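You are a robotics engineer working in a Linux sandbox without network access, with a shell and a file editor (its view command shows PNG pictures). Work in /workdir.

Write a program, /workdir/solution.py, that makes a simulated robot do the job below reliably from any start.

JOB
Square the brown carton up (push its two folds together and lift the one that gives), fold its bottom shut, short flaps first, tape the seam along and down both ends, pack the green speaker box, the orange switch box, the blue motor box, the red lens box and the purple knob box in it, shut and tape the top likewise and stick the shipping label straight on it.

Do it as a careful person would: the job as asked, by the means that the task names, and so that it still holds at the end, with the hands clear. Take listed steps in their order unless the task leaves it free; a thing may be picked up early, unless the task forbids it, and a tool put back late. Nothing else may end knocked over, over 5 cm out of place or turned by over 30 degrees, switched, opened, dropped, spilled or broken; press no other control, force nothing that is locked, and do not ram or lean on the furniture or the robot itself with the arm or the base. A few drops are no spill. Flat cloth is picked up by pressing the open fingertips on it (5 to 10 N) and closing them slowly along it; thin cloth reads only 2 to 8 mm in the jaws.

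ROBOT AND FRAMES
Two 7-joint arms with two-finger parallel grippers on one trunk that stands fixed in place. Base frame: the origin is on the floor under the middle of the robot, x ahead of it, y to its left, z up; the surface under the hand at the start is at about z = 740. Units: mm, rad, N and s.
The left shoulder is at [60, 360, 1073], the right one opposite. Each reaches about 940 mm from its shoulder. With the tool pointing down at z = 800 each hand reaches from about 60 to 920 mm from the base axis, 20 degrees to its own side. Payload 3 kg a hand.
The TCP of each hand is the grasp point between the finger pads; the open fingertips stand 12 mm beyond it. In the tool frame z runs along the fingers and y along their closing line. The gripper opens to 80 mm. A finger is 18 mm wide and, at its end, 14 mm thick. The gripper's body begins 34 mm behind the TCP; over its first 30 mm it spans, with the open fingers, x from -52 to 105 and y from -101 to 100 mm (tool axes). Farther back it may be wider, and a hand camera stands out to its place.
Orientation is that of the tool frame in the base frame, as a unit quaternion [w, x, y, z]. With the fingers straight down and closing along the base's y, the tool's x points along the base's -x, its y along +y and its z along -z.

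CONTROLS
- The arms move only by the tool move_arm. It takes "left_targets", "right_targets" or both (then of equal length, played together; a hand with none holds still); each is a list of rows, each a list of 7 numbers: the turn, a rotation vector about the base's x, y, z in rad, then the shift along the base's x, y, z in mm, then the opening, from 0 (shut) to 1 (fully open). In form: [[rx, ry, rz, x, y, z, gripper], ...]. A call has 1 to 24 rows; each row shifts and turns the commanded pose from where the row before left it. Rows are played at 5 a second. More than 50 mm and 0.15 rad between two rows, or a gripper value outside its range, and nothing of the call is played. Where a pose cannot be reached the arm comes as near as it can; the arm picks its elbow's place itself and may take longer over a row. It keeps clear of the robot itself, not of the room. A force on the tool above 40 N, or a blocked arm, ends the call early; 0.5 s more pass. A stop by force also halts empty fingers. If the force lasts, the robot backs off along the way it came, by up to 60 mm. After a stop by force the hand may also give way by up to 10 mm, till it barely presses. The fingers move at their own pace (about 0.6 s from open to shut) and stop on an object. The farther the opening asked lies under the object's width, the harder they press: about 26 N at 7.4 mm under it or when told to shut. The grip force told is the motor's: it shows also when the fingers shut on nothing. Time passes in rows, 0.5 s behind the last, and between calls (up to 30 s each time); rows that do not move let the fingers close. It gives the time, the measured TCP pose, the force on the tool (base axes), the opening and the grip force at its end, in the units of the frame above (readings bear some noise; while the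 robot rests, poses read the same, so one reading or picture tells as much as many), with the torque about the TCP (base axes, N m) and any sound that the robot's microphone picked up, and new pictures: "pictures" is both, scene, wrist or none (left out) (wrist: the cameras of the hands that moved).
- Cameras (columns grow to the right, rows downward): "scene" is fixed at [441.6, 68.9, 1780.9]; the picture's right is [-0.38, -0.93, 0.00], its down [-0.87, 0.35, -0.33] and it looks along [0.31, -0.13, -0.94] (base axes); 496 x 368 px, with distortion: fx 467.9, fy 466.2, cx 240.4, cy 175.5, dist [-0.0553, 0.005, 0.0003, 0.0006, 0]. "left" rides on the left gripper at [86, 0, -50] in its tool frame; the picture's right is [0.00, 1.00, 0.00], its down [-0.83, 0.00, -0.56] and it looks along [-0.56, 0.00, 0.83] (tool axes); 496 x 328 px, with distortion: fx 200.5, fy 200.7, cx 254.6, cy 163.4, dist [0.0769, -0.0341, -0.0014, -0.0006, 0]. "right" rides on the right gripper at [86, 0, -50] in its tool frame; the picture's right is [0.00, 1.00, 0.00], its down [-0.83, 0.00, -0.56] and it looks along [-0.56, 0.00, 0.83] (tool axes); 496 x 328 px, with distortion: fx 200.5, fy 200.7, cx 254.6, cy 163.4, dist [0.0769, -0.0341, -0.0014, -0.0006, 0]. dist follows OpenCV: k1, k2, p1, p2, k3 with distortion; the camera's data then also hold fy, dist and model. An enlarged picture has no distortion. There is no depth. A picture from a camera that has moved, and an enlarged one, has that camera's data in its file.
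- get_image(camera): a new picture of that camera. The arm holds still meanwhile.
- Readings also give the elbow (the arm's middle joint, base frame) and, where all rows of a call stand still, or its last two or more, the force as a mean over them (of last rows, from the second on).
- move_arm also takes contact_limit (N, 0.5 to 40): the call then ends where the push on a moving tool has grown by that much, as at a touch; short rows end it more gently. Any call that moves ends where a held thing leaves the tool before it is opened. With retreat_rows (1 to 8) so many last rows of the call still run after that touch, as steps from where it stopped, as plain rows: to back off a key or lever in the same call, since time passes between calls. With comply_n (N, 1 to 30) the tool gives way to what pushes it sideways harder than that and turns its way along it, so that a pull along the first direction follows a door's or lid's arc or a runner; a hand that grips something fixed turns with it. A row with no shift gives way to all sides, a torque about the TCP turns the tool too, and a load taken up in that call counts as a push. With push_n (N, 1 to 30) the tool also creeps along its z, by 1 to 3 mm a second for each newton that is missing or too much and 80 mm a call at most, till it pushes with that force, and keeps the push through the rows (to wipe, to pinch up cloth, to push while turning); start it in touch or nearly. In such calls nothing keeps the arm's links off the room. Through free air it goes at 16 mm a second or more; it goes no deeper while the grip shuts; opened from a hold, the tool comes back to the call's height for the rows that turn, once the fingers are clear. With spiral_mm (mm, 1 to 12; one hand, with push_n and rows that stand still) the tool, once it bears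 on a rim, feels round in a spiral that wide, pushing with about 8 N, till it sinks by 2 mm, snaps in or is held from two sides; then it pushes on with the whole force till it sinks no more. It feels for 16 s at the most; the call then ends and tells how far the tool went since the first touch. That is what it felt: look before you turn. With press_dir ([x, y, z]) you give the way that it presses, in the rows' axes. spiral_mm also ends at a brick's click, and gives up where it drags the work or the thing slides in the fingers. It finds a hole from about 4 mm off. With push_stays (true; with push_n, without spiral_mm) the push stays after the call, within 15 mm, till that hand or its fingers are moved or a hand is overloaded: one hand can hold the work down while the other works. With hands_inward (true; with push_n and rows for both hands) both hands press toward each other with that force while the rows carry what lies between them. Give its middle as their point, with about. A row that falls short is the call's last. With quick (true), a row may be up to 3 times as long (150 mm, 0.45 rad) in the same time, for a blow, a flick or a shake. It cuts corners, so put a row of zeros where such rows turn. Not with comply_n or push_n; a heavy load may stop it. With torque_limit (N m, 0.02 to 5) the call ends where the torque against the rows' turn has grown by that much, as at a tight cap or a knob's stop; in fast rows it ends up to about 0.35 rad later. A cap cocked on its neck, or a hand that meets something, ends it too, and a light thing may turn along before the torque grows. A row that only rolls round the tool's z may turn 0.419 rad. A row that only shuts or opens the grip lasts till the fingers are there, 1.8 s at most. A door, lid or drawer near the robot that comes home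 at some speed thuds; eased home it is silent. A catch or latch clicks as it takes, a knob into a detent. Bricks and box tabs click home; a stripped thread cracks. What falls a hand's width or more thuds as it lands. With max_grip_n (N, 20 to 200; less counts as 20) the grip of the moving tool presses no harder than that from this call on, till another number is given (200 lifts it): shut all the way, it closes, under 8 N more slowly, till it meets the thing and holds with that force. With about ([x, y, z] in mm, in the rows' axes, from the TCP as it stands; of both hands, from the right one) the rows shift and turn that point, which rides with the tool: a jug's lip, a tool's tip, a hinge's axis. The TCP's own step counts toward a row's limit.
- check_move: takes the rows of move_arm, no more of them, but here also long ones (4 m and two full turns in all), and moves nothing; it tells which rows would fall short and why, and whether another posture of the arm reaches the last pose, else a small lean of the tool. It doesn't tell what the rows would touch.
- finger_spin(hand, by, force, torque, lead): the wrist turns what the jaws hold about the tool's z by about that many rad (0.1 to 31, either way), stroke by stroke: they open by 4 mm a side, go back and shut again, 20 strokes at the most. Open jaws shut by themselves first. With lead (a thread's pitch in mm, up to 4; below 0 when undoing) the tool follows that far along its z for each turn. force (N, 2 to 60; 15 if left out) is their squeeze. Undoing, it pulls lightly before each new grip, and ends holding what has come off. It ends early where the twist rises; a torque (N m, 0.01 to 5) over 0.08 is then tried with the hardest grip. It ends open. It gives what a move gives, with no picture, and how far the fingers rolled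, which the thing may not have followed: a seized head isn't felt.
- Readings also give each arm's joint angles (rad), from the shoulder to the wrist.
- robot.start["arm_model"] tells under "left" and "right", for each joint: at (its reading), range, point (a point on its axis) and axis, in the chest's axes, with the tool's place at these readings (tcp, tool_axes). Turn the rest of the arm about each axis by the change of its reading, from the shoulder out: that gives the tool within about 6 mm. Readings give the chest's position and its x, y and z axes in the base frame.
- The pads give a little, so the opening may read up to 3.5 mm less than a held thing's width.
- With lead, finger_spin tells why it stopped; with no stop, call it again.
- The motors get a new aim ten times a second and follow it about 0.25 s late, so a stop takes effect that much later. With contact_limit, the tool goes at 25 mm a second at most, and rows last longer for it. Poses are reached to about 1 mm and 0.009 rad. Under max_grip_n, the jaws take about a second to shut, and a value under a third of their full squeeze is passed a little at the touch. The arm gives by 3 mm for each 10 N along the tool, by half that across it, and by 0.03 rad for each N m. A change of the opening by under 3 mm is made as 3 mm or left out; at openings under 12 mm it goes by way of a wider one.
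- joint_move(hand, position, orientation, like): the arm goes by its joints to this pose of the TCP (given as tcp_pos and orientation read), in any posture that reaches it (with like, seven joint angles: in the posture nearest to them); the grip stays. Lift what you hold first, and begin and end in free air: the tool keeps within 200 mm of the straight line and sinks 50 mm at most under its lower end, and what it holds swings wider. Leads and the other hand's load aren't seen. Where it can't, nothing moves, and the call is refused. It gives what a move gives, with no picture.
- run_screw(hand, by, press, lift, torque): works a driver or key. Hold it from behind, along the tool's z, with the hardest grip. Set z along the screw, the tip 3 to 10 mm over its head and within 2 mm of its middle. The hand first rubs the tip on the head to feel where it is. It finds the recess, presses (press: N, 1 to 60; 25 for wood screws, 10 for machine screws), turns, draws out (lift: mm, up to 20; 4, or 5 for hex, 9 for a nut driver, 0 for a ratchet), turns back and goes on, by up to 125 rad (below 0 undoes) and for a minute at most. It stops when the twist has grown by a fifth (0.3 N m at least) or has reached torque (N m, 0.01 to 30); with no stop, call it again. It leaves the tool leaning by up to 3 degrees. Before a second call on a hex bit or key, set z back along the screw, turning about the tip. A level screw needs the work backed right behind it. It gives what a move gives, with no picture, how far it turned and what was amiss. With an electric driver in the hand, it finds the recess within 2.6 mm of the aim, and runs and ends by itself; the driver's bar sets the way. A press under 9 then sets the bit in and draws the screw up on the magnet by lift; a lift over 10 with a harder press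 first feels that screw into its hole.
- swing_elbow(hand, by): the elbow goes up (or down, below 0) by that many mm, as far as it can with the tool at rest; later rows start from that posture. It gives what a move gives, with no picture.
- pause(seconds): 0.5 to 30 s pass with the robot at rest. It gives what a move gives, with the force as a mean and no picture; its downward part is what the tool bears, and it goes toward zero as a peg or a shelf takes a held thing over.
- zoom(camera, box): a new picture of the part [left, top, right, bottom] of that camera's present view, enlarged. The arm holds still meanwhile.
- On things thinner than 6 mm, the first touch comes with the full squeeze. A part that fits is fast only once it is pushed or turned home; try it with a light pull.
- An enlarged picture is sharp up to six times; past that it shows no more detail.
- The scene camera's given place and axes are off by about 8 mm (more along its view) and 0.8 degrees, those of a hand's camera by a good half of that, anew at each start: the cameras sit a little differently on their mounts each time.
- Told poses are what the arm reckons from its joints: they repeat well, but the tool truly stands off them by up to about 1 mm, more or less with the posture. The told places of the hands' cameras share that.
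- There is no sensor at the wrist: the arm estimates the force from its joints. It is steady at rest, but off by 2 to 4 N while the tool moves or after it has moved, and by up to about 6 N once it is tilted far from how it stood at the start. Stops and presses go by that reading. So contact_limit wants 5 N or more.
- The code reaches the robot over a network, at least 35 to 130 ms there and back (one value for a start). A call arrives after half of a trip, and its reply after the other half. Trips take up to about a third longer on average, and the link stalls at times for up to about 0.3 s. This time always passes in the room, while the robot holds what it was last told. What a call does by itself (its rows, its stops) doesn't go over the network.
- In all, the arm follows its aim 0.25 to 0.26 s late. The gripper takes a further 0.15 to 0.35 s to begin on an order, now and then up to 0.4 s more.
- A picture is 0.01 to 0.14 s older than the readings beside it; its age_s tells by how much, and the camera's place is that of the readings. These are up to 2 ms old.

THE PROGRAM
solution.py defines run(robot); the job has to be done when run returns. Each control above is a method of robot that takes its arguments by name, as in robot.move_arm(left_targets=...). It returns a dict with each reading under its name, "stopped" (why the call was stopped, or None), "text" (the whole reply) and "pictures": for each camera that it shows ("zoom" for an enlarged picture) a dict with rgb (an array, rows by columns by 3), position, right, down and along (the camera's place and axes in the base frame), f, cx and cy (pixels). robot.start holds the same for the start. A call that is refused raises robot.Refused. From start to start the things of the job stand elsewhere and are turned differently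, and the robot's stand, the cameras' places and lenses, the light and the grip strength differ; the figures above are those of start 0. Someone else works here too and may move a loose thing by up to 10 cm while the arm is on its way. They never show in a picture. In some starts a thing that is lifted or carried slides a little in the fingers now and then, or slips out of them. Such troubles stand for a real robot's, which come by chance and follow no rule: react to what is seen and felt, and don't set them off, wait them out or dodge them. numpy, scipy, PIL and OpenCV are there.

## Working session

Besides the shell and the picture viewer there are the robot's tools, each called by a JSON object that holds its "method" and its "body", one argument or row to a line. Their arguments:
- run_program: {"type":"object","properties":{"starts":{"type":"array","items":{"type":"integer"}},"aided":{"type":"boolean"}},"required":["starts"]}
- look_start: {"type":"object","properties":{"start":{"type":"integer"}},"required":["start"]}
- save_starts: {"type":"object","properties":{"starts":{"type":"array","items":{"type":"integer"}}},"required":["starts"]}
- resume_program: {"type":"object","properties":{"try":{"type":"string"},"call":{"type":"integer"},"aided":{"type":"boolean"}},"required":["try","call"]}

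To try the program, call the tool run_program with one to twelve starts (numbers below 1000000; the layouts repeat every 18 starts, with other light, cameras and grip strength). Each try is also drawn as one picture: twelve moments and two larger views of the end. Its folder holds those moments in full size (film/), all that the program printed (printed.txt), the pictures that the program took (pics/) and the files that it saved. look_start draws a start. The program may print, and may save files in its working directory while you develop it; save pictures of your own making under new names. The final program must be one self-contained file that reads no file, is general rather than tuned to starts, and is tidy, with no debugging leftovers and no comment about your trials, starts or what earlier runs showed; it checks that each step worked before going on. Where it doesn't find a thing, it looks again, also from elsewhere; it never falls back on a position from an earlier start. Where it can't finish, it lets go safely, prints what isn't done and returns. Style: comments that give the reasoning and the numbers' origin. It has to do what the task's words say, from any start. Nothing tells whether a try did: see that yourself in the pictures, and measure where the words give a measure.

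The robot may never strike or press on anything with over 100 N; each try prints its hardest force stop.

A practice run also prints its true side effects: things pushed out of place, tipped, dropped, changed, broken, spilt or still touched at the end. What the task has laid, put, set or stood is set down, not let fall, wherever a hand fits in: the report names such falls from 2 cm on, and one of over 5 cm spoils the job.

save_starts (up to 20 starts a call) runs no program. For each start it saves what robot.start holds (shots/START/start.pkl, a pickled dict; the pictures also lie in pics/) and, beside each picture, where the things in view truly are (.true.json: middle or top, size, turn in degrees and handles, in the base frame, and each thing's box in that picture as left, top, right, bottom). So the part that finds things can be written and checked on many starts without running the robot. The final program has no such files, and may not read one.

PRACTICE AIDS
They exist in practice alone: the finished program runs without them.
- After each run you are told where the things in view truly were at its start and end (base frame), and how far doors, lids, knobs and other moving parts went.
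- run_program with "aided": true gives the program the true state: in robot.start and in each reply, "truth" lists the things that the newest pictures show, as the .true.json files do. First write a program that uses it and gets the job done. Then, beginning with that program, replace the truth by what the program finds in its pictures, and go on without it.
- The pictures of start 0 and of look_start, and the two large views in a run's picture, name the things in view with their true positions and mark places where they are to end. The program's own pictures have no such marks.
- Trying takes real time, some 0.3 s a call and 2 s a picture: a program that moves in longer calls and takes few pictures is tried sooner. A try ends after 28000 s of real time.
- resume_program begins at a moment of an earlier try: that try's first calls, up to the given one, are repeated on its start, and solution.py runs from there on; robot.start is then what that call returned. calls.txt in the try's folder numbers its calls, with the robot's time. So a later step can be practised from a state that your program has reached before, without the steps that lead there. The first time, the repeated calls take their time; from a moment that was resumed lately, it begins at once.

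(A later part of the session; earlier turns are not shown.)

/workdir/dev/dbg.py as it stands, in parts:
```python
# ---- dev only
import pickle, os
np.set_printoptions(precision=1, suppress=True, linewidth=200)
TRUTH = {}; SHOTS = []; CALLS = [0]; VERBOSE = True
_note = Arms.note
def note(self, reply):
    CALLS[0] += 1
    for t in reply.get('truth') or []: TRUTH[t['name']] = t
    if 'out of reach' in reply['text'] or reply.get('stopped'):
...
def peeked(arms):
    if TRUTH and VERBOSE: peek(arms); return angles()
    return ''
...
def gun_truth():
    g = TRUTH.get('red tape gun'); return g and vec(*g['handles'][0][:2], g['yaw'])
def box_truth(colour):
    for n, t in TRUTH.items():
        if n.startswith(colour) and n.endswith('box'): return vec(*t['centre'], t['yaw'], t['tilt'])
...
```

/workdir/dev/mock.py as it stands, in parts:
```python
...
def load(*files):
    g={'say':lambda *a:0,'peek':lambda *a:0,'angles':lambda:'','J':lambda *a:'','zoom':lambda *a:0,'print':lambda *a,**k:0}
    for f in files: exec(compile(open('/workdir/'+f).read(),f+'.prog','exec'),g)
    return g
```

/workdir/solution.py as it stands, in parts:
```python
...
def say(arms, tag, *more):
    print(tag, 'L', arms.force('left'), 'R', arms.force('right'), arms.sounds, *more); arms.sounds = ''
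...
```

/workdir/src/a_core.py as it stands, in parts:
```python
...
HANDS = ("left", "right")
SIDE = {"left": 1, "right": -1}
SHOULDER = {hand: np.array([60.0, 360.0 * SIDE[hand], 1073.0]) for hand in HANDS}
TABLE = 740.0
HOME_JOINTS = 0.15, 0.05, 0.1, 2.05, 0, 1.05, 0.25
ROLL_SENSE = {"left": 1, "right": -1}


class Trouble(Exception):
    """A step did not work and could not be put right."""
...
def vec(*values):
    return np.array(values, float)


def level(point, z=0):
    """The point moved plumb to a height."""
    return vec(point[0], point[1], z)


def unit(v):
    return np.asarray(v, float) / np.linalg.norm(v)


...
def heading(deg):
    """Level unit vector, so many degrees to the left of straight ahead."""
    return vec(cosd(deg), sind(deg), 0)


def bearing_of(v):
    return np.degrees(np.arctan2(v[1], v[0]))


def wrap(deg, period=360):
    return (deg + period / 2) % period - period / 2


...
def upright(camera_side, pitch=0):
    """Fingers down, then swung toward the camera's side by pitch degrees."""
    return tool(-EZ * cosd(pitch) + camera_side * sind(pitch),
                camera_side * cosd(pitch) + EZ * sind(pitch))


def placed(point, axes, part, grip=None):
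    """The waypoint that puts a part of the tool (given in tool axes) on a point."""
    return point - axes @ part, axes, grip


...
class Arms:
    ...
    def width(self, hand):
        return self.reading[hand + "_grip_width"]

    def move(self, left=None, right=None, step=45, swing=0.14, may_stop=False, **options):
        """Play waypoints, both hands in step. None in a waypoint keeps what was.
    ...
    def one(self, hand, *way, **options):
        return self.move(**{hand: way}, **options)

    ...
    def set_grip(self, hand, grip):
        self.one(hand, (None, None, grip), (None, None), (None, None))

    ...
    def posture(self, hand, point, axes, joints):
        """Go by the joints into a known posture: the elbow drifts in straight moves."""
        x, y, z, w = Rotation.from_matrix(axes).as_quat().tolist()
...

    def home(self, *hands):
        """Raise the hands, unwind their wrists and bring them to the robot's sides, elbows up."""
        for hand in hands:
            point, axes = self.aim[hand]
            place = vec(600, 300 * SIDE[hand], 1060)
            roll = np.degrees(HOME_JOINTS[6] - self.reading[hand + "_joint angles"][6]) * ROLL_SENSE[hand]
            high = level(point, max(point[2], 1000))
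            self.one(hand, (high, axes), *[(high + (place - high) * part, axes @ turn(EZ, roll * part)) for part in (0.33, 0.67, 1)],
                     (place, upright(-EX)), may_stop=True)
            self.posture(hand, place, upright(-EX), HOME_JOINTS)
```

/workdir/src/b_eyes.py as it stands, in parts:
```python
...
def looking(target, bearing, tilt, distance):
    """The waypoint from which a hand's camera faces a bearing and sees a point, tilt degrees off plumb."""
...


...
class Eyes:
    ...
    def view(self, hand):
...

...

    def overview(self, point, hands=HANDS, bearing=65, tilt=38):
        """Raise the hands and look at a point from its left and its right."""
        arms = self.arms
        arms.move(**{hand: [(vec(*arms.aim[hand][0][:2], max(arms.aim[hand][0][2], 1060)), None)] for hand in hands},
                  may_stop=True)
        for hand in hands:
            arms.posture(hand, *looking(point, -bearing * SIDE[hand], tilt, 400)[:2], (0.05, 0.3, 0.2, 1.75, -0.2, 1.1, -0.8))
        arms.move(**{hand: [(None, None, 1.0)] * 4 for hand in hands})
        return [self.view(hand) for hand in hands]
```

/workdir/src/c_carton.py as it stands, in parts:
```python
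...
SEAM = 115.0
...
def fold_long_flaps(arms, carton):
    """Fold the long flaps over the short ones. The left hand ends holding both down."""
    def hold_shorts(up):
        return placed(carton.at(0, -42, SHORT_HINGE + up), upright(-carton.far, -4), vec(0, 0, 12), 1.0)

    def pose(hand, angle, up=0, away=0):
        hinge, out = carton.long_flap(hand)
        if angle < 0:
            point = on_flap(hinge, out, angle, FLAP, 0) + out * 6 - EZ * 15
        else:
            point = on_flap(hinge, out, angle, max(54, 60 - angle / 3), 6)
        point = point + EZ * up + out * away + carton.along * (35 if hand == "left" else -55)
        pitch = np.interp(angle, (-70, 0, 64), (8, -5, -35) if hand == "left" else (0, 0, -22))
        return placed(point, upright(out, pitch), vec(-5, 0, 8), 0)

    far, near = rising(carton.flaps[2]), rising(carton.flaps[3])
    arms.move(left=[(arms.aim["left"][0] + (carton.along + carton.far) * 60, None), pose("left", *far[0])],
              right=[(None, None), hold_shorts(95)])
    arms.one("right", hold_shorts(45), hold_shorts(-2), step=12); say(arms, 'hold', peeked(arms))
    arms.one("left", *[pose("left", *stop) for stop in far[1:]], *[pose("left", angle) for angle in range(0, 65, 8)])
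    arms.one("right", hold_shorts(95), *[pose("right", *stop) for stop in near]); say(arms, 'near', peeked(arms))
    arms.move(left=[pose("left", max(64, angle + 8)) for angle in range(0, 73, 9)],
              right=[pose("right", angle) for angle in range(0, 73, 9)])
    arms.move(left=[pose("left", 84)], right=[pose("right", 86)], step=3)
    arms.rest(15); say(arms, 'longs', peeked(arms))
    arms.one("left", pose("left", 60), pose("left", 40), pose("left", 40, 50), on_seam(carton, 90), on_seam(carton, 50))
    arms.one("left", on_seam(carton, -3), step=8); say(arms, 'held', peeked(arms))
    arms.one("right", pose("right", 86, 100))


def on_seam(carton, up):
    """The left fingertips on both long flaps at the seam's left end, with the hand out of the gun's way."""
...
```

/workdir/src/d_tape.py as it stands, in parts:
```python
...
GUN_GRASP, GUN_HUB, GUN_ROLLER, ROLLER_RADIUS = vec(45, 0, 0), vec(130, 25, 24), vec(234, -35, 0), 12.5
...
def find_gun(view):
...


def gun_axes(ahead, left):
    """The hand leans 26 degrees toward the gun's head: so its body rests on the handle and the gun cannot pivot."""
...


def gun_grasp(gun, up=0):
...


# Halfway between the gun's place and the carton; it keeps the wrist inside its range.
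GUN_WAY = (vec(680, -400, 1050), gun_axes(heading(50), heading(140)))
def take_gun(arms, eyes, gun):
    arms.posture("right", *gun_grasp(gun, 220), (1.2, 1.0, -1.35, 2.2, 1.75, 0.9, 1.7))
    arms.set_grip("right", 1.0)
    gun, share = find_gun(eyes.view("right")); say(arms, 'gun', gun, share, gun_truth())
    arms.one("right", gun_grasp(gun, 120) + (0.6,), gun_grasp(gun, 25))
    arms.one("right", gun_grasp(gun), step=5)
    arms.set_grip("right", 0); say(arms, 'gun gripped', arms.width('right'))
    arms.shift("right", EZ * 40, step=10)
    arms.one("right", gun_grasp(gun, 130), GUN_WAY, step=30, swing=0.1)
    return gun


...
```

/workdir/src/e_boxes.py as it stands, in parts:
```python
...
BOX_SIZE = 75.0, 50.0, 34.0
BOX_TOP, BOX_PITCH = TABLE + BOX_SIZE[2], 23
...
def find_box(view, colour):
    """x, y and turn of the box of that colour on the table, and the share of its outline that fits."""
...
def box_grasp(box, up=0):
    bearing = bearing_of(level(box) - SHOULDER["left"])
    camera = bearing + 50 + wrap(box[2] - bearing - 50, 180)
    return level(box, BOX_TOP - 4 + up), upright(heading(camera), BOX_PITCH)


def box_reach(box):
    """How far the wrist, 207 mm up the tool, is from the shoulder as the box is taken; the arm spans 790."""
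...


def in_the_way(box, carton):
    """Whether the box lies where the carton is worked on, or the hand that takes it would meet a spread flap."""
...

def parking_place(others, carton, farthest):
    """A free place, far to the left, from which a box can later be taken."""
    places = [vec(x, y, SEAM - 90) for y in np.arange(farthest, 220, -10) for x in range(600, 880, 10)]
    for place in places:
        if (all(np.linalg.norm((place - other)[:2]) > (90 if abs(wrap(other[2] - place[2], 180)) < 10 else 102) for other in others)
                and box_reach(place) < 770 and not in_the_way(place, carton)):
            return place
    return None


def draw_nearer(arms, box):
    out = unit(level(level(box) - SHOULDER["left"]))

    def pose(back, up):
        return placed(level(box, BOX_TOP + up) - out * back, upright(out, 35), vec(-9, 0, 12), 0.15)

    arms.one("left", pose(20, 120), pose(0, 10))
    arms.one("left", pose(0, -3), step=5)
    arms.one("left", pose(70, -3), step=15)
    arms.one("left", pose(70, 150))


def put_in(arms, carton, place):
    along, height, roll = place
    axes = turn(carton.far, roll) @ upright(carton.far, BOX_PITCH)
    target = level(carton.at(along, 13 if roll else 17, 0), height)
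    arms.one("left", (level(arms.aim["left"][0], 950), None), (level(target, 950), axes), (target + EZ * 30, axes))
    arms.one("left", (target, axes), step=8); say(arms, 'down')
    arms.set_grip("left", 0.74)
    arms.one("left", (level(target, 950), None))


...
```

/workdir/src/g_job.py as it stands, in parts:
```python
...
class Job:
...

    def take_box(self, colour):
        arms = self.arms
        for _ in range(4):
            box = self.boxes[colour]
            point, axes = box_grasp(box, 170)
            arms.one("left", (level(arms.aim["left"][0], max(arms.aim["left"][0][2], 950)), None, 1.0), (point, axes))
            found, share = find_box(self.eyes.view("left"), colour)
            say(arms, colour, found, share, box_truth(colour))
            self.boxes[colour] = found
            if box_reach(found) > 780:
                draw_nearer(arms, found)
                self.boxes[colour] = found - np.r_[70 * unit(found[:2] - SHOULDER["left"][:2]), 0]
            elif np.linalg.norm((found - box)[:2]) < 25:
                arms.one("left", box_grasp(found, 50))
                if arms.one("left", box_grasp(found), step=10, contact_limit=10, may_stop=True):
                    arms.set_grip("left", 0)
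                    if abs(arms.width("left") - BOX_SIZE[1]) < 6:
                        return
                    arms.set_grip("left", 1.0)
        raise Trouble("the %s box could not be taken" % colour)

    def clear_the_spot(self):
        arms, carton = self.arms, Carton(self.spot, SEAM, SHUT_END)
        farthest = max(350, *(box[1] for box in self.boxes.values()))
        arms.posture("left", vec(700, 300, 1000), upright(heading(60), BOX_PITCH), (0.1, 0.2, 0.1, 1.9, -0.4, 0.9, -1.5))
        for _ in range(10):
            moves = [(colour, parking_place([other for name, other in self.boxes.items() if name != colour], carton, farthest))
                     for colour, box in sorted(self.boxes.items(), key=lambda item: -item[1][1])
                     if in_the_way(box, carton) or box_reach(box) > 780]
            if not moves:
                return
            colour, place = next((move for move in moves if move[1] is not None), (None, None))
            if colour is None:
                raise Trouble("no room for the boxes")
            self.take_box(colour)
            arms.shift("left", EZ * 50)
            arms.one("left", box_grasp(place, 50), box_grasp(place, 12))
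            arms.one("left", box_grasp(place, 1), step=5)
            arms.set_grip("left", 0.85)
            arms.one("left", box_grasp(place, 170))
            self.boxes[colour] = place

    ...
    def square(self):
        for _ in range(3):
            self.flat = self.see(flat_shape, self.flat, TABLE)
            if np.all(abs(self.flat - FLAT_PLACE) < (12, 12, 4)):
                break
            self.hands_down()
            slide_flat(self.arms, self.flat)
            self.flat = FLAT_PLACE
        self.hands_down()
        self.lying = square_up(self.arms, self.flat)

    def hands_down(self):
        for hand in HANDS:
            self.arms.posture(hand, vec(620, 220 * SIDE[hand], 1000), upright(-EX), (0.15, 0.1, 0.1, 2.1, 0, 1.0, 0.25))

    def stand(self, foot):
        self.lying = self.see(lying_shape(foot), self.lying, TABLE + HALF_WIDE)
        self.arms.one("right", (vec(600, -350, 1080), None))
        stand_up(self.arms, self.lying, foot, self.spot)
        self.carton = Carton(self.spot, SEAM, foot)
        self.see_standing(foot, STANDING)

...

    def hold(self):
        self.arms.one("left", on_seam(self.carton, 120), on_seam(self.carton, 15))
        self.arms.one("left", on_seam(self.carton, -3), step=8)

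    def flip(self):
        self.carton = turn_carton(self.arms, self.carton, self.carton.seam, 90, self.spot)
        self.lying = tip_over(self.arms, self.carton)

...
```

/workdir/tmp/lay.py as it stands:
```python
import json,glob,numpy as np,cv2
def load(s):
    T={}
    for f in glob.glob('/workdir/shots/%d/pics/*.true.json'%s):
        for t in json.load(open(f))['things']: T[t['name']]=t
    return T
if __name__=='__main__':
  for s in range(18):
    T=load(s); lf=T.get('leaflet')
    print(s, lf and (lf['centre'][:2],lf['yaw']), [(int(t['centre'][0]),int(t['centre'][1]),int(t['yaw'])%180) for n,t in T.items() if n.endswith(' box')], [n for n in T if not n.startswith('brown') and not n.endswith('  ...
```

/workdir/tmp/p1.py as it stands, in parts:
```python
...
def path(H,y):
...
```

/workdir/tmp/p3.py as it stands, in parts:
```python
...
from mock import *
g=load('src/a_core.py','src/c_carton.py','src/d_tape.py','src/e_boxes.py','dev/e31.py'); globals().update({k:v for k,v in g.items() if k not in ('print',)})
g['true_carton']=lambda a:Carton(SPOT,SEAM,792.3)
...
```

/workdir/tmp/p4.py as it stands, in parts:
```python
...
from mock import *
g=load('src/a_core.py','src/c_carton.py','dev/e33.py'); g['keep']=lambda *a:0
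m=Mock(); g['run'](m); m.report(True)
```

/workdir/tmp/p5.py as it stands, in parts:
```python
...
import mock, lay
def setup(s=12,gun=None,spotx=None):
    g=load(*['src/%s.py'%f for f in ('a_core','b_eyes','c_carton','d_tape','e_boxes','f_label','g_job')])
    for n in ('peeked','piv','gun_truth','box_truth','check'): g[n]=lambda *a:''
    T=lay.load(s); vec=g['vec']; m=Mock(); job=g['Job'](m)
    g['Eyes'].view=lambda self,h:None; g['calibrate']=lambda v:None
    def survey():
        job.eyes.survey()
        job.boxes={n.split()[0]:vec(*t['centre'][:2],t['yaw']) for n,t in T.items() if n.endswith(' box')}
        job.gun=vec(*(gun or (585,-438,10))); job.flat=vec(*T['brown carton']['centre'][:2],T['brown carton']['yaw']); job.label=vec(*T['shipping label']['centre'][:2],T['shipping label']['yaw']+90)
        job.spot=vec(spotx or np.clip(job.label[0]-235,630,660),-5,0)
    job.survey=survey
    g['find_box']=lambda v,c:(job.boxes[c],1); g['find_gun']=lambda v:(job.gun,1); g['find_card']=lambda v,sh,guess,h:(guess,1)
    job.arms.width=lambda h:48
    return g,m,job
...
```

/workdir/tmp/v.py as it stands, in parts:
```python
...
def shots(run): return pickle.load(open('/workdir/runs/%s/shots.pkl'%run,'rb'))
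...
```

```bash
cd /workdir; cat > tmp/ed.py <<'E'
def sub(f,a,b,n=1):
    f='/workdir/'+f; s=open(f).read(); assert s.count(a)==n,(f,a[:80],s.count(a)); open(f,'w').write(s.replace(a,b))
def between(f,a,b,new):
    "replace from the start of a up to (not including) b"
    f='/workdir/'+f; s=open(f).read(); assert s.count(a)==1,(f,a,s.count(a)); i=s.index(a); j=s.index(b,i+len(a)) if b else len(s); open(f,'w').write(s[:i]+new+s[j:])
E
python3 - <<'E'
import sys; sys.path.insert(0,'tmp'); from ed import *
sub('src/a_core.py','ROLL_SENSE = {"left": 1, "right": -1}\n','')
sub('src/a_core.py','np.degrees(HOME_JOINTS[6] - self.reading[hand + "_joint angles"][6]) * ROLL_SENSE[hand]','np.degrees(self.reading[hand + "_joint angles"][6] - HOME_JOINTS[6]) * SIDE[hand]')
between('src/b_eyes.py','    def overview(',None,'''    def overview(self, point, hands=HANDS, bearing=65, tilt=38):
        """Raise the hands and look at a point from its left and its right."""
        self.arms.home(*hands)
        self.arms.move(**{hand: [looking(point, -bearing * SIDE[hand], tilt, 400)] for hand in hands})
        return [self.view(hand) for hand in hands]
''')
sub('src/d_tape.py','''    arms.posture("right", *gun_grasp(gun, 220), (1.2, 1.0, -1.35, 2.2, 1.75, 0.9, 1.7))
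    arms.set_grip("right", 1.0)
    gun, share = find_gun(eyes.view("right")); say(arms, 'gun', gun, share, gun_truth())
''','''    arms.home("right")
    arms.posture("right", *gun_grasp(within_reach(gun), 220), (1.2, 1.0, -1.35, 2.2, 1.75, 0.9, 1.7))
    arms.set_grip("right", 1.0)
    gun, share = find_gun(eyes.view("right")); say(arms, 'gun', gun, share, gun_truth())
    gun = within_reach(gun)
''')
sub('src/d_tape.py','''# Halfway between''','''def within_reach(gun):
    """The wrist cannot turn the camera nearer than 16 degrees to straight away from the shoulder.
    Where the gun points further right, the closing jaws swing it by what is missing."""
    grasp = gun_grasp(gun)[0]
    yaw = max(gun[2], bearing_of(grasp - SHOULDER["right"]) + 16)
    return np.r_[(grasp - heading(yaw) * GUN_GRASP[0])[:2], yaw]


# Halfway between''')
sub('src/e_boxes.py','camera = bearing + 50 + wrap(box[2] - bearing - 50, 180)','camera = bearing + 60 + wrap(box[2] - bearing - 60, 180)')
between('src/e_boxes.py','def draw_nearer','def put_in','''def over_box(box):
    """From here the camera sees 20 cm round the box, wherever on the table it lies."""
    return level(box, BOX_TOP + 180), upright(heading(bearing_of(level(box) - SHOULDER["left"]) + 25), BOX_PITCH)


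def draw_nearer(arms, box):
    """Press the fingertips on a box that is too far off for a grasp, and slide it toward the shoulder."""
    out, way = unit(level(level(box) - SHOULDER["left"])), box_reach(box) - 755

    def pose(back, up):
        return placed(level(box, BOX_TOP + up) - out * back, upright(out, 35), vec(-9, 0, 12), 0.15)

    arms.one("left", pose(20, 120), pose(0, 10))
    arms.one("left", pose(0, -3), step=5)
    arms.one("left", pose(way, -3), step=15)
    arms.one("left", pose(way, 150))
    return box - level(out * way)


''')
between('src/g_job.py','    def take_box','    def clear_the_spot','''    def look_for_box(self, colour):
        arms = self.arms
        arms.one("left", (level(arms.aim["left"][0], max(arms.aim["left"][0][2], 950)), None, 1.0))
        arms.posture("left", *over_box(self.boxes[colour]), (0.1, 0.4, 0.1, 1.6, -0.2, 1.4, -2.2))
        found, share = find_box(self.eyes.view("left"), colour)
        say(arms, colour, found, share, box_truth(colour))
        self.boxes[colour] = found
        return found

    def take_box(self, colour):
        arms = self.arms
        for _ in range(5):
            box = self.look_for_box(colour)
            if box_reach(box) > 780:
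                self.boxes[colour] = draw_nearer(arms, box)
                continue
            arms.one("left", box_grasp(box, 130), box_grasp(box, 25))
            if arms.one("left", box_grasp(box), step=10, contact_limit=10, may_stop=True):
                arms.set_grip("left", 0)
                if abs(arms.width("left") - BOX_SIZE[1]) < 6:
                    return
                arms.set_grip("left", 1.0)
        raise Trouble("the %s box could not be taken" % colour)

''')
sub('src/g_job.py','''        arms.posture("left", vec(700, 300, 1000), upright(heading(60), BOX_PITCH), (0.1, 0.2, 0.1, 1.9, -0.4, 0.9, -1.5))
''','''        arms.home(*HANDS)
''')
between('src/g_job.py','    def hands_down','    def stand(','')
sub('src/g_job.py','self.hands_down()','self.arms.home(*HANDS)',2)
sub('src/g_job.py','self.arms.one("right", (vec(600, -350, 1080), None))','self.arms.home("right")',2)
sub('tmp/p5.py',"job.gun=vec(*(gun or (585,-438,10)))","job.gun=vec(*(gun or GUN.get(s,(585,-438,10))))")
sub('tmp/p5.py',"def setup","import pickle\nGUN={}\nfor s in range(12):\n    for d in pickle.load(open('/workdir/runs/056_start%d/shots.pkl'%s,'rb')):\n        for t in d['truth']:\n            if 'gun' in t['name']: GUN[s]=(*t['handles'][0][:2],t['yaw'])\ndef setup")
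E
python3 -c "
import pickle
d=pickle.load(open('/workdir/runs/056_start0/shots.pkl','rb')); print(type(d), d[0].keys() if isinstance(d[0],dict) else type(d[0]), type(d[0]['truth']))"; python3 tmp/p5.py 12 | cut -c1-230
```

```text
<class 'list'> dict_keys(['tag', 'hand', 'pic', 'truth', 'seen', 'pos', 'axes']) <class 'dict'>Traceback (most recent call last):
  File "/workdir/tmp/p5.py", line 9, in <module>
    if 'gun' in t['name']: GUN[s]=(*t['handles'][0][:2],t['yaw'])
                ~^^^^^^^^
TypeError: string indices must be integers, not 'str'
```

```bash
cd /workdir; sed -i "s/for t in d\['truth'\]:/for t in d['truth'].values():/" tmp/p5.py;  python3 tmp/p5.py 12 | cut -c1-230
```

```text
== step 0 7 calls t 12
== step 1 30 calls t 65
== step 2 35 calls t 156
== step 3 18 calls t 201
home:175 clear 353 (37,35) | l mar 0.86(q2) sig 0.014 err 0 ey 514 low 1011 [-1.44 -0.06  1.54  2.1   0.07  1.04  0.06]
home:177 JOINT dev 10 sink 0 clear 393 (23,35) | l mar 0.94(q4) sig 0.014 err 0 ey 350 low 1011 [ 0.08 -0.    0.03  2.1   0.    1.04  0.11]
== step 4 12 calls t 264
fold_long_flaps:277 clear 35 (35,22) | l mar 0.00(q7) sig 0.094 err 0 ey 509 low 1005 [-0.9   0.79  1.26  2.35 -0.59 -0.01 -3.65]
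fold_long_flaps:278 clear 48 (38,36) | l mar 0.00(q7) sig 0.151 err 0 ey 500 low 952 [-0.77  0.83  1.09  2.33 -0.65 -0.11 -3.65]
== step 5 66 calls t 366
strip:112 clear 361 (38,12) | l mar 0.00(q7) sig 0.151 err 0 ey 495 low 958 [-0.83  0.82  1.16  2.34 -0.64 -0.06 -3.63]
strip:113 clear 307 (35,9) | l mar 0.04(q7) sig 0.155 err 0 ey 524 low 1011 [-1.11  0.79  1.57  2.31 -0.57  0.22 -3.57]
home:175 clear 307 (35,9) | l mar 0.08(q7) sig 0.110 err 0 ey 535 low 1011 [-1.66  0.52  1.81  2.41  0.56  0.46 -1.73]
home:177 JOINT dev 0 sink 0 clear 374 (9,5) | l mar 0.55(q3) sig 0.016 err 0 ey 351 low 1011 [ 0.08 -0.    0.03  2.1   0.    1.04  0.11]
== step 6 20 calls t 409
== step 7 3 calls t 417
== step 8 65 calls t 514
== step 9 11 calls t 533
tip_over:206 clear 213 (37,37) | l mar 0.11(q5) sig 0.221 err 0 ey 277 low 814 [ 0.32  0.47  0.2   2.53 -2.75  1.46  1.43] | r mar 0.11(q5) sig 0.223 err 0 ey 269 low 814 [ 0.39  0.45  0.11  2.54 -2.75  1.45  1.47]
tip_over:207 clear 147 (37,37) | l mar 0.13(q5) sig 0.222 err 0 ey 275 low 814 [ 0.35  0.49  0.24  2.48 -2.69  1.46  1.39] | r mar 0.13(q5) sig 0.224 err 0 ey 267 low 814 [ 0.43  0.48  0.15  2.49 -2.69  1.44  1.43]
== step 10 18 calls t 579
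== step 11 10 calls t 619
== step 12 64 calls t 732
== step 13 12 calls t 799
fold_long_flaps:277 clear 35 (35,22) | l mar 0.00(q7) sig 0.105 err 0 ey 494 low 933 [-0.73  0.85  1.03  2.32 -0.67 -0.14 -3.65]
fold_long_flaps:278 clear 48 (38,36) | l mar 0.00(q7) sig 0.142 err 0 ey 482 low 880 [-0.6   0.92  0.87  2.27 -0.72 -0.23 -3.65]
== step 14 66 calls t 901
strip:112 clear 384 (38,23) | l mar 0.01(q7) sig 0.142 err 0 ey 475 low 885 [-0.65  0.89  0.93  2.29 -0.72 -0.2  -3.63]
strip:113 clear 337 (35,10) | l mar 0.05(q7) sig 0.143 err 0 ey 513 low 944 [-0.97  0.81  1.35  2.33 -0.68  0.07 -3.55]
home:175 clear 336 (35,10) | l mar 0.10(q7) sig 0.110 err 0 ey 543 low 1011 [-1.64  0.53  1.76  2.41  0.57  0.45 -1.61]
home:177 JOINT dev 0 sink 0 clear 378 (9,5) | l mar 0.56(q3) sig 0.017 err 0 ey 351 low 1011 [ 0.08 -0.    0.03  2.1   0.    1.04  0.11]
home:175 clear 363 (4,5) | r mar 0.15(q7) sig 0.118 err 0 ey 198 low 1011 [ 1.59  0.55 -1.65  2.07  0.59  1.19 -0.31]
== step 15 20 calls t 944
== step 16 3 calls t 952
== step 17 65 calls t 1049
home:175 clear 363 (4,5) | r mar 0.15(q7) sig 0.118 err 0 ey 198 low 1011 [ 1.59  0.55 -1.65  2.07  0.59  1.19 -0.31]
```

```bash
cd /workdir; python3 - <<'E'
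import sys; sys.path.insert(0,'tmp'); from ed import *
sub('src/a_core.py','HOME_JOINTS = 0.15, 0.05, 0.1, 2.05, 0, 1.05, 0.25','HOME_JOINTS = 0.1, 0.2, 0.05, 1.85, 0, 1.1, 0.25')
sub('src/a_core.py','vec(600, 300 * SIDE[hand], 1060)','vec(670, 300 * SIDE[hand], 1060)')
sub('src/c_carton.py','''    arms.one("left", pose("left", 60), pose("left", 40), pose("left", 40, 50), on_seam(carton, 90), on_seam(carton, 50))
    arms.one("left", on_seam(carton, -3), step=8); say(arms, 'held', peeked(arms))
''','''    arms.one("left", pose("left", 60), pose("left", 40), pose("left", 35, 70))
    hold_seam(arms, carton)
''')
s=open('src/c_carton.py').read()+'''

def hold_seam(arms, carton):
    arms.home("left")
    arms.one("left", on_seam(carton, 160), on_seam(carton, 60))
    arms.one("left", on_seam(carton, -3), step=8); say(arms, 'held', peeked(arms))
'''
open('src/c_carton.py','w').write(s)
between('src/g_job.py','    def hold(self)','    def flip','''    def hold(self):
        hold_seam(self.arms, self.carton)

''')
E
python3 tmp/p5.py 12 | cut -c1-230; for s in 0 3 7 17; do echo LAYOUT $s; python3 tmp/p5.py $s | grep -v '^== ' | grep -v tip_over | cut -c1-200 | head -12; done
```

```text
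== step 0 7 calls t 12
== step 1 30 calls t 65
== step 2 35 calls t 156
== step 3 18 calls t 201
== step 4 15 calls t 274
== step 5 65 calls t 372
== step 6 20 calls t 415
== step 7 4 calls t 427
== step 8 65 calls t 525
== step 9 11 calls t 544
tip_over:206 clear 213 (37,37) | l mar 0.10(q5) sig 0.220 err 0 ey 283 low 814 [ 0.27  0.47  0.24  2.53 -2.76  1.47  1.41] | r mar 0.10(q5) sig 0.222 err 0 ey 275 low 814 [ 0.35  0.46  0.15  2.54 -2.76  1.46  1.45]
tip_over:207 clear 147 (37,37) | l mar 0.11(q5) sig 0.220 err 0 ey 281 low 814 [ 0.3   0.5   0.28  2.48 -2.7   1.46  1.38] | r mar 0.12(q5) sig 0.223 err 0 ey 273 low 814 [ 0.38  0.48  0.19  2.49 -2.7   1.45  1.42]
== step 10 18 calls t 590
== step 11 10 calls t 630
== step 12 64 calls t 743
== step 13 16 calls t 821
== step 14 65 calls t 919
home:175 clear 370 (4,5) | r mar 0.15(q7) sig 0.131 err 0 ey 197 low 1011 [ 1.23  0.64 -1.37  1.79  0.66  1.27 -0.32]
== step 15 20 calls t 962
== step 16 4 calls t 975
== step 17 65 calls t 1072
home:175 clear 370 (4,5) | r mar 0.15(q7) sig 0.131 err 0 ey 197 low 1011 [ 1.23  0.64 -1.37  1.79  0.66  1.27 -0.32]
LAYOUT 0
LAYOUT 3
take_gun:51 JOINT dev 164 sink 127 clear 259 (38,35) | r mar 0.11(q7) sig 0.171 err 0 ey 347 low 951 [ 1.06  0.95 -1.51  2.11  1.49  1.    1.97]
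take_gun:52 clear 295 (12,5) | r mar 0.11(q7) sig 0.185 err 0 ey 173 low 1011 [ 1.06  0.95 -1.51  2.11  1.49  1.    1.97]
take_gun:55 clear 272 (14,5) | r mar 0.15(q7) sig 0.189 err 0 ey 181 low 874 [ 0.85  1.16 -1.11  2.04  1.9   0.85  1.74]
lay_gun_down:67 clear 274 (14,5) | r mar 0.10(q7) sig 0.183 err 0 ey 180 low 894 [ 1.06  0.93 -1.5   2.11  1.47  0.99  1.97]
home:175 clear 347 (4,5) | r mar 0.09(q7) sig 0.144 err 0 ey 175 low 1011 [ 1.33  0.73 -1.51  1.89  0.87  1.22 -0.08]
take_gun:51 JOINT dev 164 sink 127 clear 259 (38,35) | r mar 0.11(q7) sig 0.171 err 0 ey 347 low 951 [ 1.06  0.95 -1.51  2.11  1.49  1.    1.97]
take_gun:52 clear 295 (12,5) | r mar 0.11(q7) sig 0.185 err 0 ey 173 low 1011 [ 1.06  0.95 -1.51  2.11  1.49  1.    1.97]
take_gun:55 clear 272 (14,5) | r mar 0.15(q7) sig 0.189 err 0 ey 181 low 874 [ 0.85  1.16 -1.11  2.04  1.9   0.85  1.74]
lay_gun_down:67 clear 274 (14,5) | r mar 0.10(q7) sig 0.183 err 0 ey 180 low 894 [ 1.06  0.93 -1.5   2.11  1.47  0.99  1.97]
home:175 clear 347 (4,5) | r mar 0.09(q7) sig 0.144 err 0 ey 175 low 1011 [ 1.33  0.73 -1.51  1.89  0.87  1.22 -0.08]
take_gun:51 JOINT dev 164 sink 127 clear 284 (38,35) | r mar 0.11(q7) sig 0.171 err 0 ey 347 low 951 [ 1.06  0.95 -1.51  2.11  1.49  1.    1.97]
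take_gun:52 clear 307 (10,5) | r mar 0.11(q7) sig 0.185 err 0 ey 173 low 1011 [ 1.06  0.95 -1.51  2.11  1.49  1.    1.97]
LAYOUT 7
take_gun:51 JOINT dev 149 sink 114 clear 258 (38,35) | r mar 0.03(q7) sig 0.168 err 0 ey 347 low 965 [ 0.92  1.02 -1.42  1.88  1.49  1.04  2.04]
take_gun:52 clear 299 (13,5) | r mar 0.03(q7) sig 0.181 err 0 ey 190 low 1011 [ 0.92  1.02 -1.42  1.88  1.49  1.04  2.04]
take_gun:55 clear 281 (15,5) | r mar 0.07(q7) sig 0.184 err 0 ey 198 low 874 [ 0.76  1.23 -1.1   1.81  1.82  0.85  1.86]
take_gun:59 clear 282 (14,5) | r mar 0.12(q7) sig 0.155 err 0 ey 198 low 919 [ 1.11  0.77 -1.54  1.95  1.28  1.32  1.42]
lay_gun_down:64 clear 280 (15,5) | r mar 0.12(q7) sig 0.156 err 0 ey 199 low 864 [ 0.76  1.25 -1.09  1.8   1.84  0.85  1.85]
lay_gun_down:67 clear 281 (14,5) | r mar 0.03(q7) sig 0.180 err 0 ey 195 low 894 [ 0.92  1.01 -1.41  1.88  1.48  1.03  2.05]
home:175 clear 348 (4,5) | r mar 0.02(q7) sig 0.145 err 0 ey 191 low 1011 [ 1.3   0.75 -1.5   1.86  0.86  1.27 -0.19]
take_gun:51 JOINT dev 149 sink 114 clear 258 (38,35) | r mar 0.03(q7) sig 0.168 err 0 ey 347 low 965 [ 0.92  1.02 -1.42  1.88  1.49  1.04  2.04]
take_gun:52 clear 299 (13,5) | r mar 0.03(q7) sig 0.181 err 0 ey 190 low 1011 [ 0.92  1.02 -1.42  1.88  1.49  1.04  2.04]
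take_gun:55 clear 281 (15,5) | r mar 0.07(q7) sig 0.184 err 0 ey 198 low 874 [ 0.76  1.23 -1.1   1.81  1.82  0.85  1.86]
take_gun:59 clear 282 (14,5) | r mar 0.12(q7) sig 0.155 err 0 ey 198 low 919 [ 1.11  0.77 -1.54  1.95  1.28  1.32  1.42]
lay_gun_down:64 clear 280 (15,5) | r mar 0.12(q7) sig 0.156 err 0 ey 199 low 864 [ 0.76  1.25 -1.09  1.8   1.84  0.85  1.85]
LAYOUT 17Traceback (most recent call last):
  File "/workdir/tmp/p5.py", line 27, in <module>
    n=len(m.log); st(); L=m.log; m.log=L[n:]; print('== step',k,len(m.log),'calls t',int(m.t)); m.report(cl=30); m.log=L
                  ~~^^
  File "src/g_job.py.prog", line 62, in clear_the_spot
Trouble: no room for the boxes
Traceback (most recent call last):
  File "/workdir/tmp/p5.py", line 27, in <module>
    n=len(m.log); st(); L=m.log; m.log=L[n:]; print('== step',k,len(m.log),'calls t',int(m.t)); m.report(cl=30); m.log=L
                  ~~^^
  File "src/g_job.py.prog", line 62, in clear_the_spot
Trouble: no room for the boxes
```

```bash
cd /workdir; python3 - <<'E'
import sys; sys.path.insert(0,'tmp'); from ed import *
between('src/e_boxes.py','def parking_place','def over_box','''def crowds(box, other):
    """Whether two boxes lie within 10 mm of each other, or one lies where the open jaws go for the other."""
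    body, jaws = (85, 60), (44, 112)
    return any(cv2.rotatedRectangleIntersection((box[:2].tolist(), one, box[2]), (other[:2].tolist(), two, other[2]))[0]
               for one, two in ((body, body), (jaws, body), (body, jaws)))


def parking_place(others, carton, farthest):
    """A free place, far to the left, from which a box can later be taken."""
    places = [vec(x, y, SEAM - 90) for y in np.arange(farthest, 220, -10) for x in range(600, 880, 10)]
    return next((place for place in places if not any(crowds(place, other) for other in others)
                 and box_reach(place) < 770 and not in_the_way(place, carton)), None)


''')
sub('src/g_job.py','farthest = max(350,','farthest = max(375,')
sub('src/d_tape.py','''    arms.posture("right", *gun_grasp(within_reach(gun), 220), (1.2, 1.0, -1.35, 2.2, 1.75, 0.9, 1.7))
''','''    arms.one("right", (GUN_WAY[0], gun_axes(heading(100), heading(190))))
    arms.posture("right", *GUN_WAY, (1.3, 0.8, -1.45, 2.0, 1.1, 1.3, 1.1))
    arms.posture("right", *gun_grasp(within_reach(gun), 220), (1.2, 1.1, -1.35, 2.1, 1.75, 0.9, 1.7))
''')
E
for s in 0 1 2 3 4 5 6 7 8 9 10 11 12 13 14 15 16 17; do (python3 tmp/p5.py $s > tmp/mock$s.txt 2>&1 &) ; done; sleep 100; nproc; for s in 0 1 2 3 4 5 6 7 8 9 10 11 12 13 14 15 16 17; do echo LAYOUT $s $(grep 'step 1 ' tmp/mock$s.txt) $(grep -c . tmp/mock$s.txt); grep -v '^== ' tmp/mock$s.txt| grep -v tip_over | sort -u -k1,1 | cut -c1-170 | head -7; done
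```

```text
2
LAYOUT 0 == step 1 50 calls t 94 24
look_for_box:29 JOINT dev 71 sink 0 clear 328 (18,36) | l mar 0.57(q4) sig 0.031 err 0 ey 365 low 1011 [ 0.2   1.14  0.15  0.68 -0.37  0.98 -2.54]
take_box:42 clear 481 (36,35) | l mar 0.52(q6) sig 0.059 err 0 ey 368 low 878 [ 0.25  0.52 -0.4   2.3  -1.17 -0.05 -1.59]
take_box:43 clear 520 (19,35) | l mar 0.43(q6) sig 0.050 err 0 ey 328 low 854 [ 0.37  0.63 -0.52  2.25 -1.21 -0.15 -1.48]
take_box:44 clear 524 (19,35) | l mar 0.43(q6) sig 0.050 err 0 ey 310 low 854 [ 0.37  0.63 -0.52  2.25 -1.21 -0.15 -1.48]
LAYOUT 1 == step 1 40 calls t 81 22
put_in:90 clear 95 (36,35) | l mar 0.35(q6) sig 0.049 err 0 ey 366 low 890 [ 0.63  0.8  -0.14  1.74 -0.87  0.01 -1.17]
take_box:42 clear 432 (36,35) | l mar 0.31(q6) sig 0.054 err 0 ey 363 low 878 [ 0.12  0.46 -0.09  2.54 -0.25 -0.27 -2.96]
LAYOUT 2 == step 1 40 calls t 76 23
take_box:42 clear 481 (36,35) | l mar 0.52(q6) sig 0.059 err 0 ey 368 low 878 [ 0.25  0.52 -0.4   2.3  -1.17 -0.05 -1.59]
take_box:43 clear 520 (19,35) | l mar 0.43(q6) sig 0.050 err 0 ey 328 low 854 [ 0.37  0.63 -0.52  2.25 -1.21 -0.15 -1.48]
take_box:44 clear 524 (19,35) | l mar 0.43(q6) sig 0.050 err 0 ey 310 low 854 [ 0.37  0.63 -0.52  2.25 -1.21 -0.15 -1.48]
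LAYOUT 3 == step 1 40 calls t 82 40
home:175 clear 337 (3,5) | r mar 0.10(q7) sig 0.152 err 0 ey 169 low 1011 [ 1.33  0.79 -1.54  1.88  0.94  1.26 -0.11]
lay_gun_down:69 clear 268 (14,5) | r mar 0.11(q7) sig 0.188 err 0 ey 174 low 894 [ 1.06  0.98 -1.52  2.11  1.5   1.03  1.97]
take_gun:53 JOINT dev 8 sink 0 clear 286 (12,5) | r mar 0.11(q7) sig 0.152 err 0 ey 202 low 1011 [ 1.06  0.99 -1.53  2.11  1.52  1.04  1.97]
take_gun:54 clear 286 (12,5) | r mar 0.11(q7) sig 0.190 err 0 ey 166 low 1011 [ 1.06  0.99 -1.53  2.11  1.52  1.04  1.97]
take_gun:57 clear 266 (14,5) | r mar 0.15(q7) sig 0.194 err 0 ey 175 low 874 [ 0.86  1.19 -1.14  2.04  1.92  0.88  1.75]
LAYOUT 4 7
                  ~~^^
    n=len(m.log); st(); L=m.log; m.log=L[n:]; print('== step',k,len(m.log),'calls t',int(m.t)); m.report(cl=30); m.log=L
  File "/workdir/tmp/p5.py", line 27, in <module>
Traceback (most recent call last):
Trouble: no room for the boxes
LAYOUT 5 == step 1 50 calls t 93 20
LAYOUT 6 == step 1 50 calls t 96 25
clear_the_spot:65 clear 351 (19,35) | l mar 0.51(q6) sig 0.058 err 0 ey 340 low 865 [ 0.34  0.56 -0.43  2.27 -1.2  -0.06 -1.49]
clear_the_spot:66 clear 498 (19,35) | l mar 0.48(q6) sig 0.053 err 0 ey 312 low 854 [ 0.38  0.61 -0.48  2.25 -1.22 -0.1  -1.44]
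clear_the_spot:67 clear 500 (19,35) | l mar 0.48(q6) sig 0.053 err 0 ey 305 low 854 [ 0.38  0.61 -0.48  2.25 -1.22 -0.1  -1.44]
take_box:43 clear 497 (19,35) | l mar 0.50(q6) sig 0.047 err 0 ey 327 low 853 [ 0.34  0.61 -0.44  2.23 -1.31 -0.08 -1.37]
take_box:44 clear 500 (19,35) | l mar 0.50(q6) sig 0.047 err 0 ey 313 low 853 [ 0.34  0.61 -0.44  2.23 -1.31 -0.08 -1.37]
LAYOUT 7 == step 1 40 calls t 83 48
home:175 clear 337 (3,5) | r mar 0.02(q7) sig 0.153 err 0 ey 186 low 1011 [ 1.31  0.81 -1.54  1.85  0.92  1.31 -0.22]
lay_gun_down:66 clear 276 (15,5) | r mar 0.12(q7) sig 0.162 err 0 ey 194 low 864 [ 0.77  1.28 -1.11  1.8   1.86  0.88  1.86]
lay_gun_down:69 clear 276 (14,5) | r mar 0.03(q7) sig 0.183 err 0 ey 190 low 894 [ 0.93  1.05 -1.44  1.88  1.51  1.07  2.04]
take_gun:53 JOINT dev 7 sink 0 clear 292 (13,5) | r mar 0.03(q7) sig 0.152 err 0 ey 202 low 1011 [ 0.93  1.05 -1.44  1.88  1.52  1.07  2.04]
take_gun:54 clear 292 (13,5) | r mar 0.03(q7) sig 0.183 err 0 ey 185 low 1011 [ 0.93  1.05 -1.44  1.88  1.52  1.07  2.04]
take_gun:57 clear 276 (15,5) | r mar 0.07(q7) sig 0.187 err 0 ey 193 low 874 [ 0.78  1.27 -1.13  1.81  1.85  0.88  1.87]
take_gun:61 clear 277 (14,5) | r mar 0.12(q7) sig 0.161 err 0 ey 189 low 919 [ 1.11  0.82 -1.57  1.95  1.32  1.36  1.41]
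LAYOUT 8 7
                  ~~^^
    n=len(m.log); st(); L=m.log; m.log=L[n:]; print('== step',k,len(m.log),'calls t',int(m.t)); m.report(cl=30); m.log=L
  File "/workdir/tmp/p5.py", line 27, in <module>
Traceback (most recent call last):
Trouble: no room for the boxes
LAYOUT 9 7
                  ~~^^
    n=len(m.log); st(); L=m.log; m.log=L[n:]; print('== step',k,len(m.log),'calls t',int(m.t)); m.report(cl=30); m.log=L
  File "/workdir/tmp/p5.py", line 27, in <module>
Traceback (most recent call last):
Trouble: no room for the boxes
LAYOUT 10 == step 1 54 calls t 97 27
clear_the_spot:68 clear 478 (36,35) | l mar 0.48(q6) sig 0.054 err 0 ey 318 low 897 [ 1.02  0.16 -1.03  2.49 -0.17  0.21 -2.53]
look_for_box:28 clear 477 (36,35) | l mar 0.55(q4) sig 0.049 err 0 ey 326 low 1011 [ 1.07  0.13 -1.09  2.48 -0.23  0.24 -2.49]
look_for_box:29 JOINT dev 15 sink 13 clear 335 (36,35) | l mar 0.53(q4) sig 0.049 err 0 ey 339 low 1011 [ 0.11  0.01  0.16  2.51 -0.57  0.3  -2.21]
take_box:42 clear 333 (36,35) | l mar 0.14(q7) sig 0.148 err 0 ey 408 low 878 [-0.28  0.71  0.42  2.08 -0.36  0.07 -3.45]
take_box:43 clear 520 (19,35) | l mar 0.43(q6) sig 0.050 err 0 ey 328 low 854 [ 0.37  0.63 -0.52  2.25 -1.21 -0.15 -1.48]
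take_box:44 clear 524 (19,35) | l mar 0.43(q6) sig 0.050 err 0 ey 310 low 854 [ 0.37  0.63 -0.52  2.25 -1.21 -0.15 -1.48]
LAYOUT 11 == step 1 40 calls t 76 24
clear_the_spot:64 clear 420 (36,35) | l mar 0.54(q6) sig 0.057 err 0 ey 322 low 878 [ 0.27  0.43 -0.21  2.32 -1.13  0.03 -1.73]
take_box:42 clear 380 (36,35) | l mar 0.53(q6) sig 0.057 err 0 ey 346 low 878 [ 0.37  0.52 -0.32  2.27 -1.22 -0.04 -1.61]
take_box:43 clear 436 (36,35) | l mar 0.44(q6) sig 0.041 err 0 ey 294 low 854 [ 0.5   0.63 -0.46  2.22 -1.3  -0.13 -1.46]
take_box:44 clear 444 (18,35) | l mar 0.44(q6) sig 0.041 err 0 ey 275 low 854 [ 0.5   0.63 -0.46  2.22 -1.3  -0.13 -1.46]
LAYOUT 12 == step 1 30 calls t 65 20
LAYOUT 13 == step 1 56 calls t 103 21
look_for_box:29 JOINT dev 26 sink 0 clear 343 (18,36) | l mar 0.67(q2) sig 0.053 err 0 ey 355 low 1011 [ 0.16  1.06  0.14  0.83 -0.37  0.92 -2.52]
LAYOUT 14 7
                  ~~^^
    n=len(m.log); st(); L=m.log; m.log=L[n:]; print('== step',k,len(m.log),'calls t',int(m.t)); m.report(cl=30); m.log=L
  File "/workdir/tmp/p5.py", line 27, in <module>
Traceback (most recent call last):
Trouble: no room for the boxes
LAYOUT 15 == step 1 44 calls t 89 22
take_box:43 clear 528 (5,10) | l mar 0.41(q6) sig 0.057 err 0 ey 330 low 854 [ 0.36  0.64 -0.54  2.27 -1.14 -0.17 -1.56]
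take_box:44 clear 528 (5,10) | l mar 0.41(q6) sig 0.057 err 0 ey 312 low 854 [ 0.36  0.64 -0.54  2.27 -1.14 -0.17 -1.56]
LAYOUT 16 7
                  ~~^^
    n=len(m.log); st(); L=m.log; m.log=L[n:]; print('== step',k,len(m.log),'calls t',int(m.t)); m.report(cl=30); m.log=L
  File "/workdir/tmp/p5.py", line 27, in <module>
Traceback (most recent call last):
Trouble: no room for the boxes
LAYOUT 17 == step 1 54 calls t 98 26
clear_the_spot:65 clear 346 (19,35) | l mar 0.48(q6) sig 0.053 err 0 ey 352 low 865 [ 0.3   0.57 -0.45  2.27 -1.21 -0.1  -1.52]
clear_the_spot:66 clear 522 (19,35) | l mar 0.44(q6) sig 0.049 err 0 ey 321 low 854 [ 0.36  0.62 -0.51  2.25 -1.22 -0.14 -1.47]
clear_the_spot:67 clear 523 (19,35) | l mar 0.44(q6) sig 0.049 err 0 ey 312 low 854 [ 0.36  0.62 -0.51  2.25 -1.22 -0.14 -1.47]
take_box:42 clear 481 (36,35) | l mar 0.52(q6) sig 0.059 err 0 ey 368 low 878 [ 0.25  0.52 -0.4   2.3  -1.17 -0.05 -1.59]
take_box:43 clear 520 (19,35) | l mar 0.43(q6) sig 0.050 err 0 ey 328 low 854 [ 0.37  0.63 -0.52  2.25 -1.21 -0.15 -1.48]
take_box:44 clear 524 (19,35) | l mar 0.43(q6) sig 0.050 err 0 ey 310 low 854 [ 0.37  0.63 -0.52  2.25 -1.21 -0.15 -1.48]
```

```bash
cd /workdir; python3 - <<'E'
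import sys; sys.path.insert(0,'tmp')
import lay, numpy as np
for s in range(18):
    T=lay.load(s); lf=T.get('leaflet'); lab=T['shipping label']['centre']
    print(s, lf and (lf['centre'],lf['yaw'],lf['size']), 'label-board y', lf and lab[1]-lf['centre'][1], 'max box y - board y', lf and max(t['centre'][1] for n,t in T.items() if n.endswith(' box'))-lf['centre'][1])
E
```

```text
0 None label-board y None max box y - board y None
1 None label-board y None max box y - board y None
2 None label-board y None max box y - board y None
3 None label-board y None max box y - board y None
4 None label-board y None max box y - board y None
5 None label-board y None max box y - board y None
6 None label-board y None max box y - board y None
7 None label-board y None max box y - board y None
8 None label-board y None max box y - board y None
9 None label-board y None max box y - board y None
10 None label-board y None max box y - board y None
11 None label-board y None max box y - board y None
12 None label-board y None max box y - board y None
13 None label-board y None max box y - board y None
14 None label-board y None max box y - board y None
15 None label-board y None max box y - board y None
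16 None label-board y None max box y - board y None
17 None label-board y None max box y - board y None
```

```bash
cd /workdir; python3 - <<'E'
import pickle
for s in range(12):
    T={}
    for d in pickle.load(open('/workdir/runs/056_start%d/shots.pkl'%s,'rb')): T.update(d['truth'])
    if s==0: print([n for n in T if not n.startswith('brown carton ')])
    for n,t in T.items():
        if not n.startswith('brown') and not n.endswith(' box') and 'gun' not in n and n!='shipping label': print(s,n,t['centre'],t['yaw'],t['size'],end=' | ')
    print()
E
cat tmp/ortho.py | head -30; ls runs/056_start0
```

```text
['brown carton', 'green speaker box', 'orange switch box', 'blue motor box', 'red lens box', 'purple knob box', 'shipping label', 'leaflet']
0 leaflet [1006.0, -157.0, 873.0] -87.0 [420.0, 193.0, 265.0] | 
1 label feeder [896.0, -295.0, 777.0] -90.0 [120.0, 118.0, 75.0] | 

3 label feeder [913.0, -342.0, 777.0] -88.0 [120.0, 118.0, 75.0] | 3 leaflet [956.0, -36.0, 873.0] -88.0 [420.0, 193.0, 265.0] | 
4 leaflet [949.0, 28.0, 873.0] -93.0 [420.0, 193.0, 265.0] | 
5 leaflet [953.0, -36.0, 873.0] -85.0 [420.0, 193.0, 265.0] | 
6 label feeder [896.0, -295.0, 777.0] -90.0 [120.0, 118.0, 75.0] | 
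7 label feeder [920.0, -303.0, 777.0] -87.0 [120.0, 118.0, 75.0] | 7 leaflet [955.0, -3.0, 873.0] -85.0 [420.0, 193.0, 265.0] | 


10 leaflet [963.0, -96.0, 873.0] -93.0 [420.0, 193.0, 265.0] | 
11 label feeder [929.0, -324.0, 777.0] -104.0 [120.0, 118.0, 75.0] | 11 leaflet [974.0, -5.0, 873.0] -91.0 [420.0, 193.0, 265.0] | 
import pickle,numpy as np,cv2
def proj(pic,P):
    d=P-pic['position']; z=d@pic['along']; x=d@pic['right']/z; y=d@pic['down']/z
    k=pic.get('dist',np.zeros(5)); r2=x*x+y*y; s=1+k[0]*r2+k[1]*r2*r2
    u=np.stack([pic['f']*x*s+pic['cx'],pic.get('fy',pic['f'])*y*s+pic['cy']],-1); u[(r2>2.6)|(z<0)]=-99
    return u
X,Y=np.meshgrid(np.arange(1150,430,-3.),np.arange(720,-760,-3.),indexing='ij'); P=np.stack([X,Y,X*0+740],-1)
out=[]
for s in range(12):
    S=pickle.load(open('runs/056_start%d/shots.pkl'%s,'rb')); im=np.zeros(X.shape+(3,),np.uint8)
    for k in (0,1,2,3):
        sh=S[k]; pic=sh['pic']; u=proj(pic,P).astype(np.float32); w=cv2.remap(pic['rgb'],u[...,0],u[...,1],1)
        ok=(u[...,0]>0)&(u[...,0]<495)&(u[...,1]>0)&((u[...,1]<225)|((k<2)&(u[...,1]<327)))&((Y>-20) if sh['hand']=='left' else (Y<=-20))
        im[ok]=w[ok]
    for y in range(-700,701,100): cv2.line(im,(int((720-y)/3),0),(int((720-y)/3),5 if y else 240),(255,255,0))
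    for x in range(500,1101,100): cv2.line(im,(0,int((1150-x)/3)),(6,int((1150-x)/3)),(255,255,0))
    cv2.putText(im,str(s),(10,20),0,.6,(255,255,0),2); out.append(im)
    T=S[-1]['truth']; print(s,[(T[n]['centre'][:2],T[n]['yaw']) if n in T else None for n in('leaflet',)],'gun',(T['red tape gun']['handles'][0][:2],T['red tape gun']['yaw']) if 'red tape gun' in T else None, [n for n in T if not n.startswith('brown') and not n.endswith(' box') and n not in('shipping label','leaflet','label feeder','red tape gun')])
print(T['leaflet'])
cv2.imwrite('tmp/m.png',np.vstack([np.hstack(out[i:i+3]) for i in range(0,12,3)])[:,:,::-1])
calls.txt
film
film.png
pics
printed.txt
shots.pkl
solution.py
```

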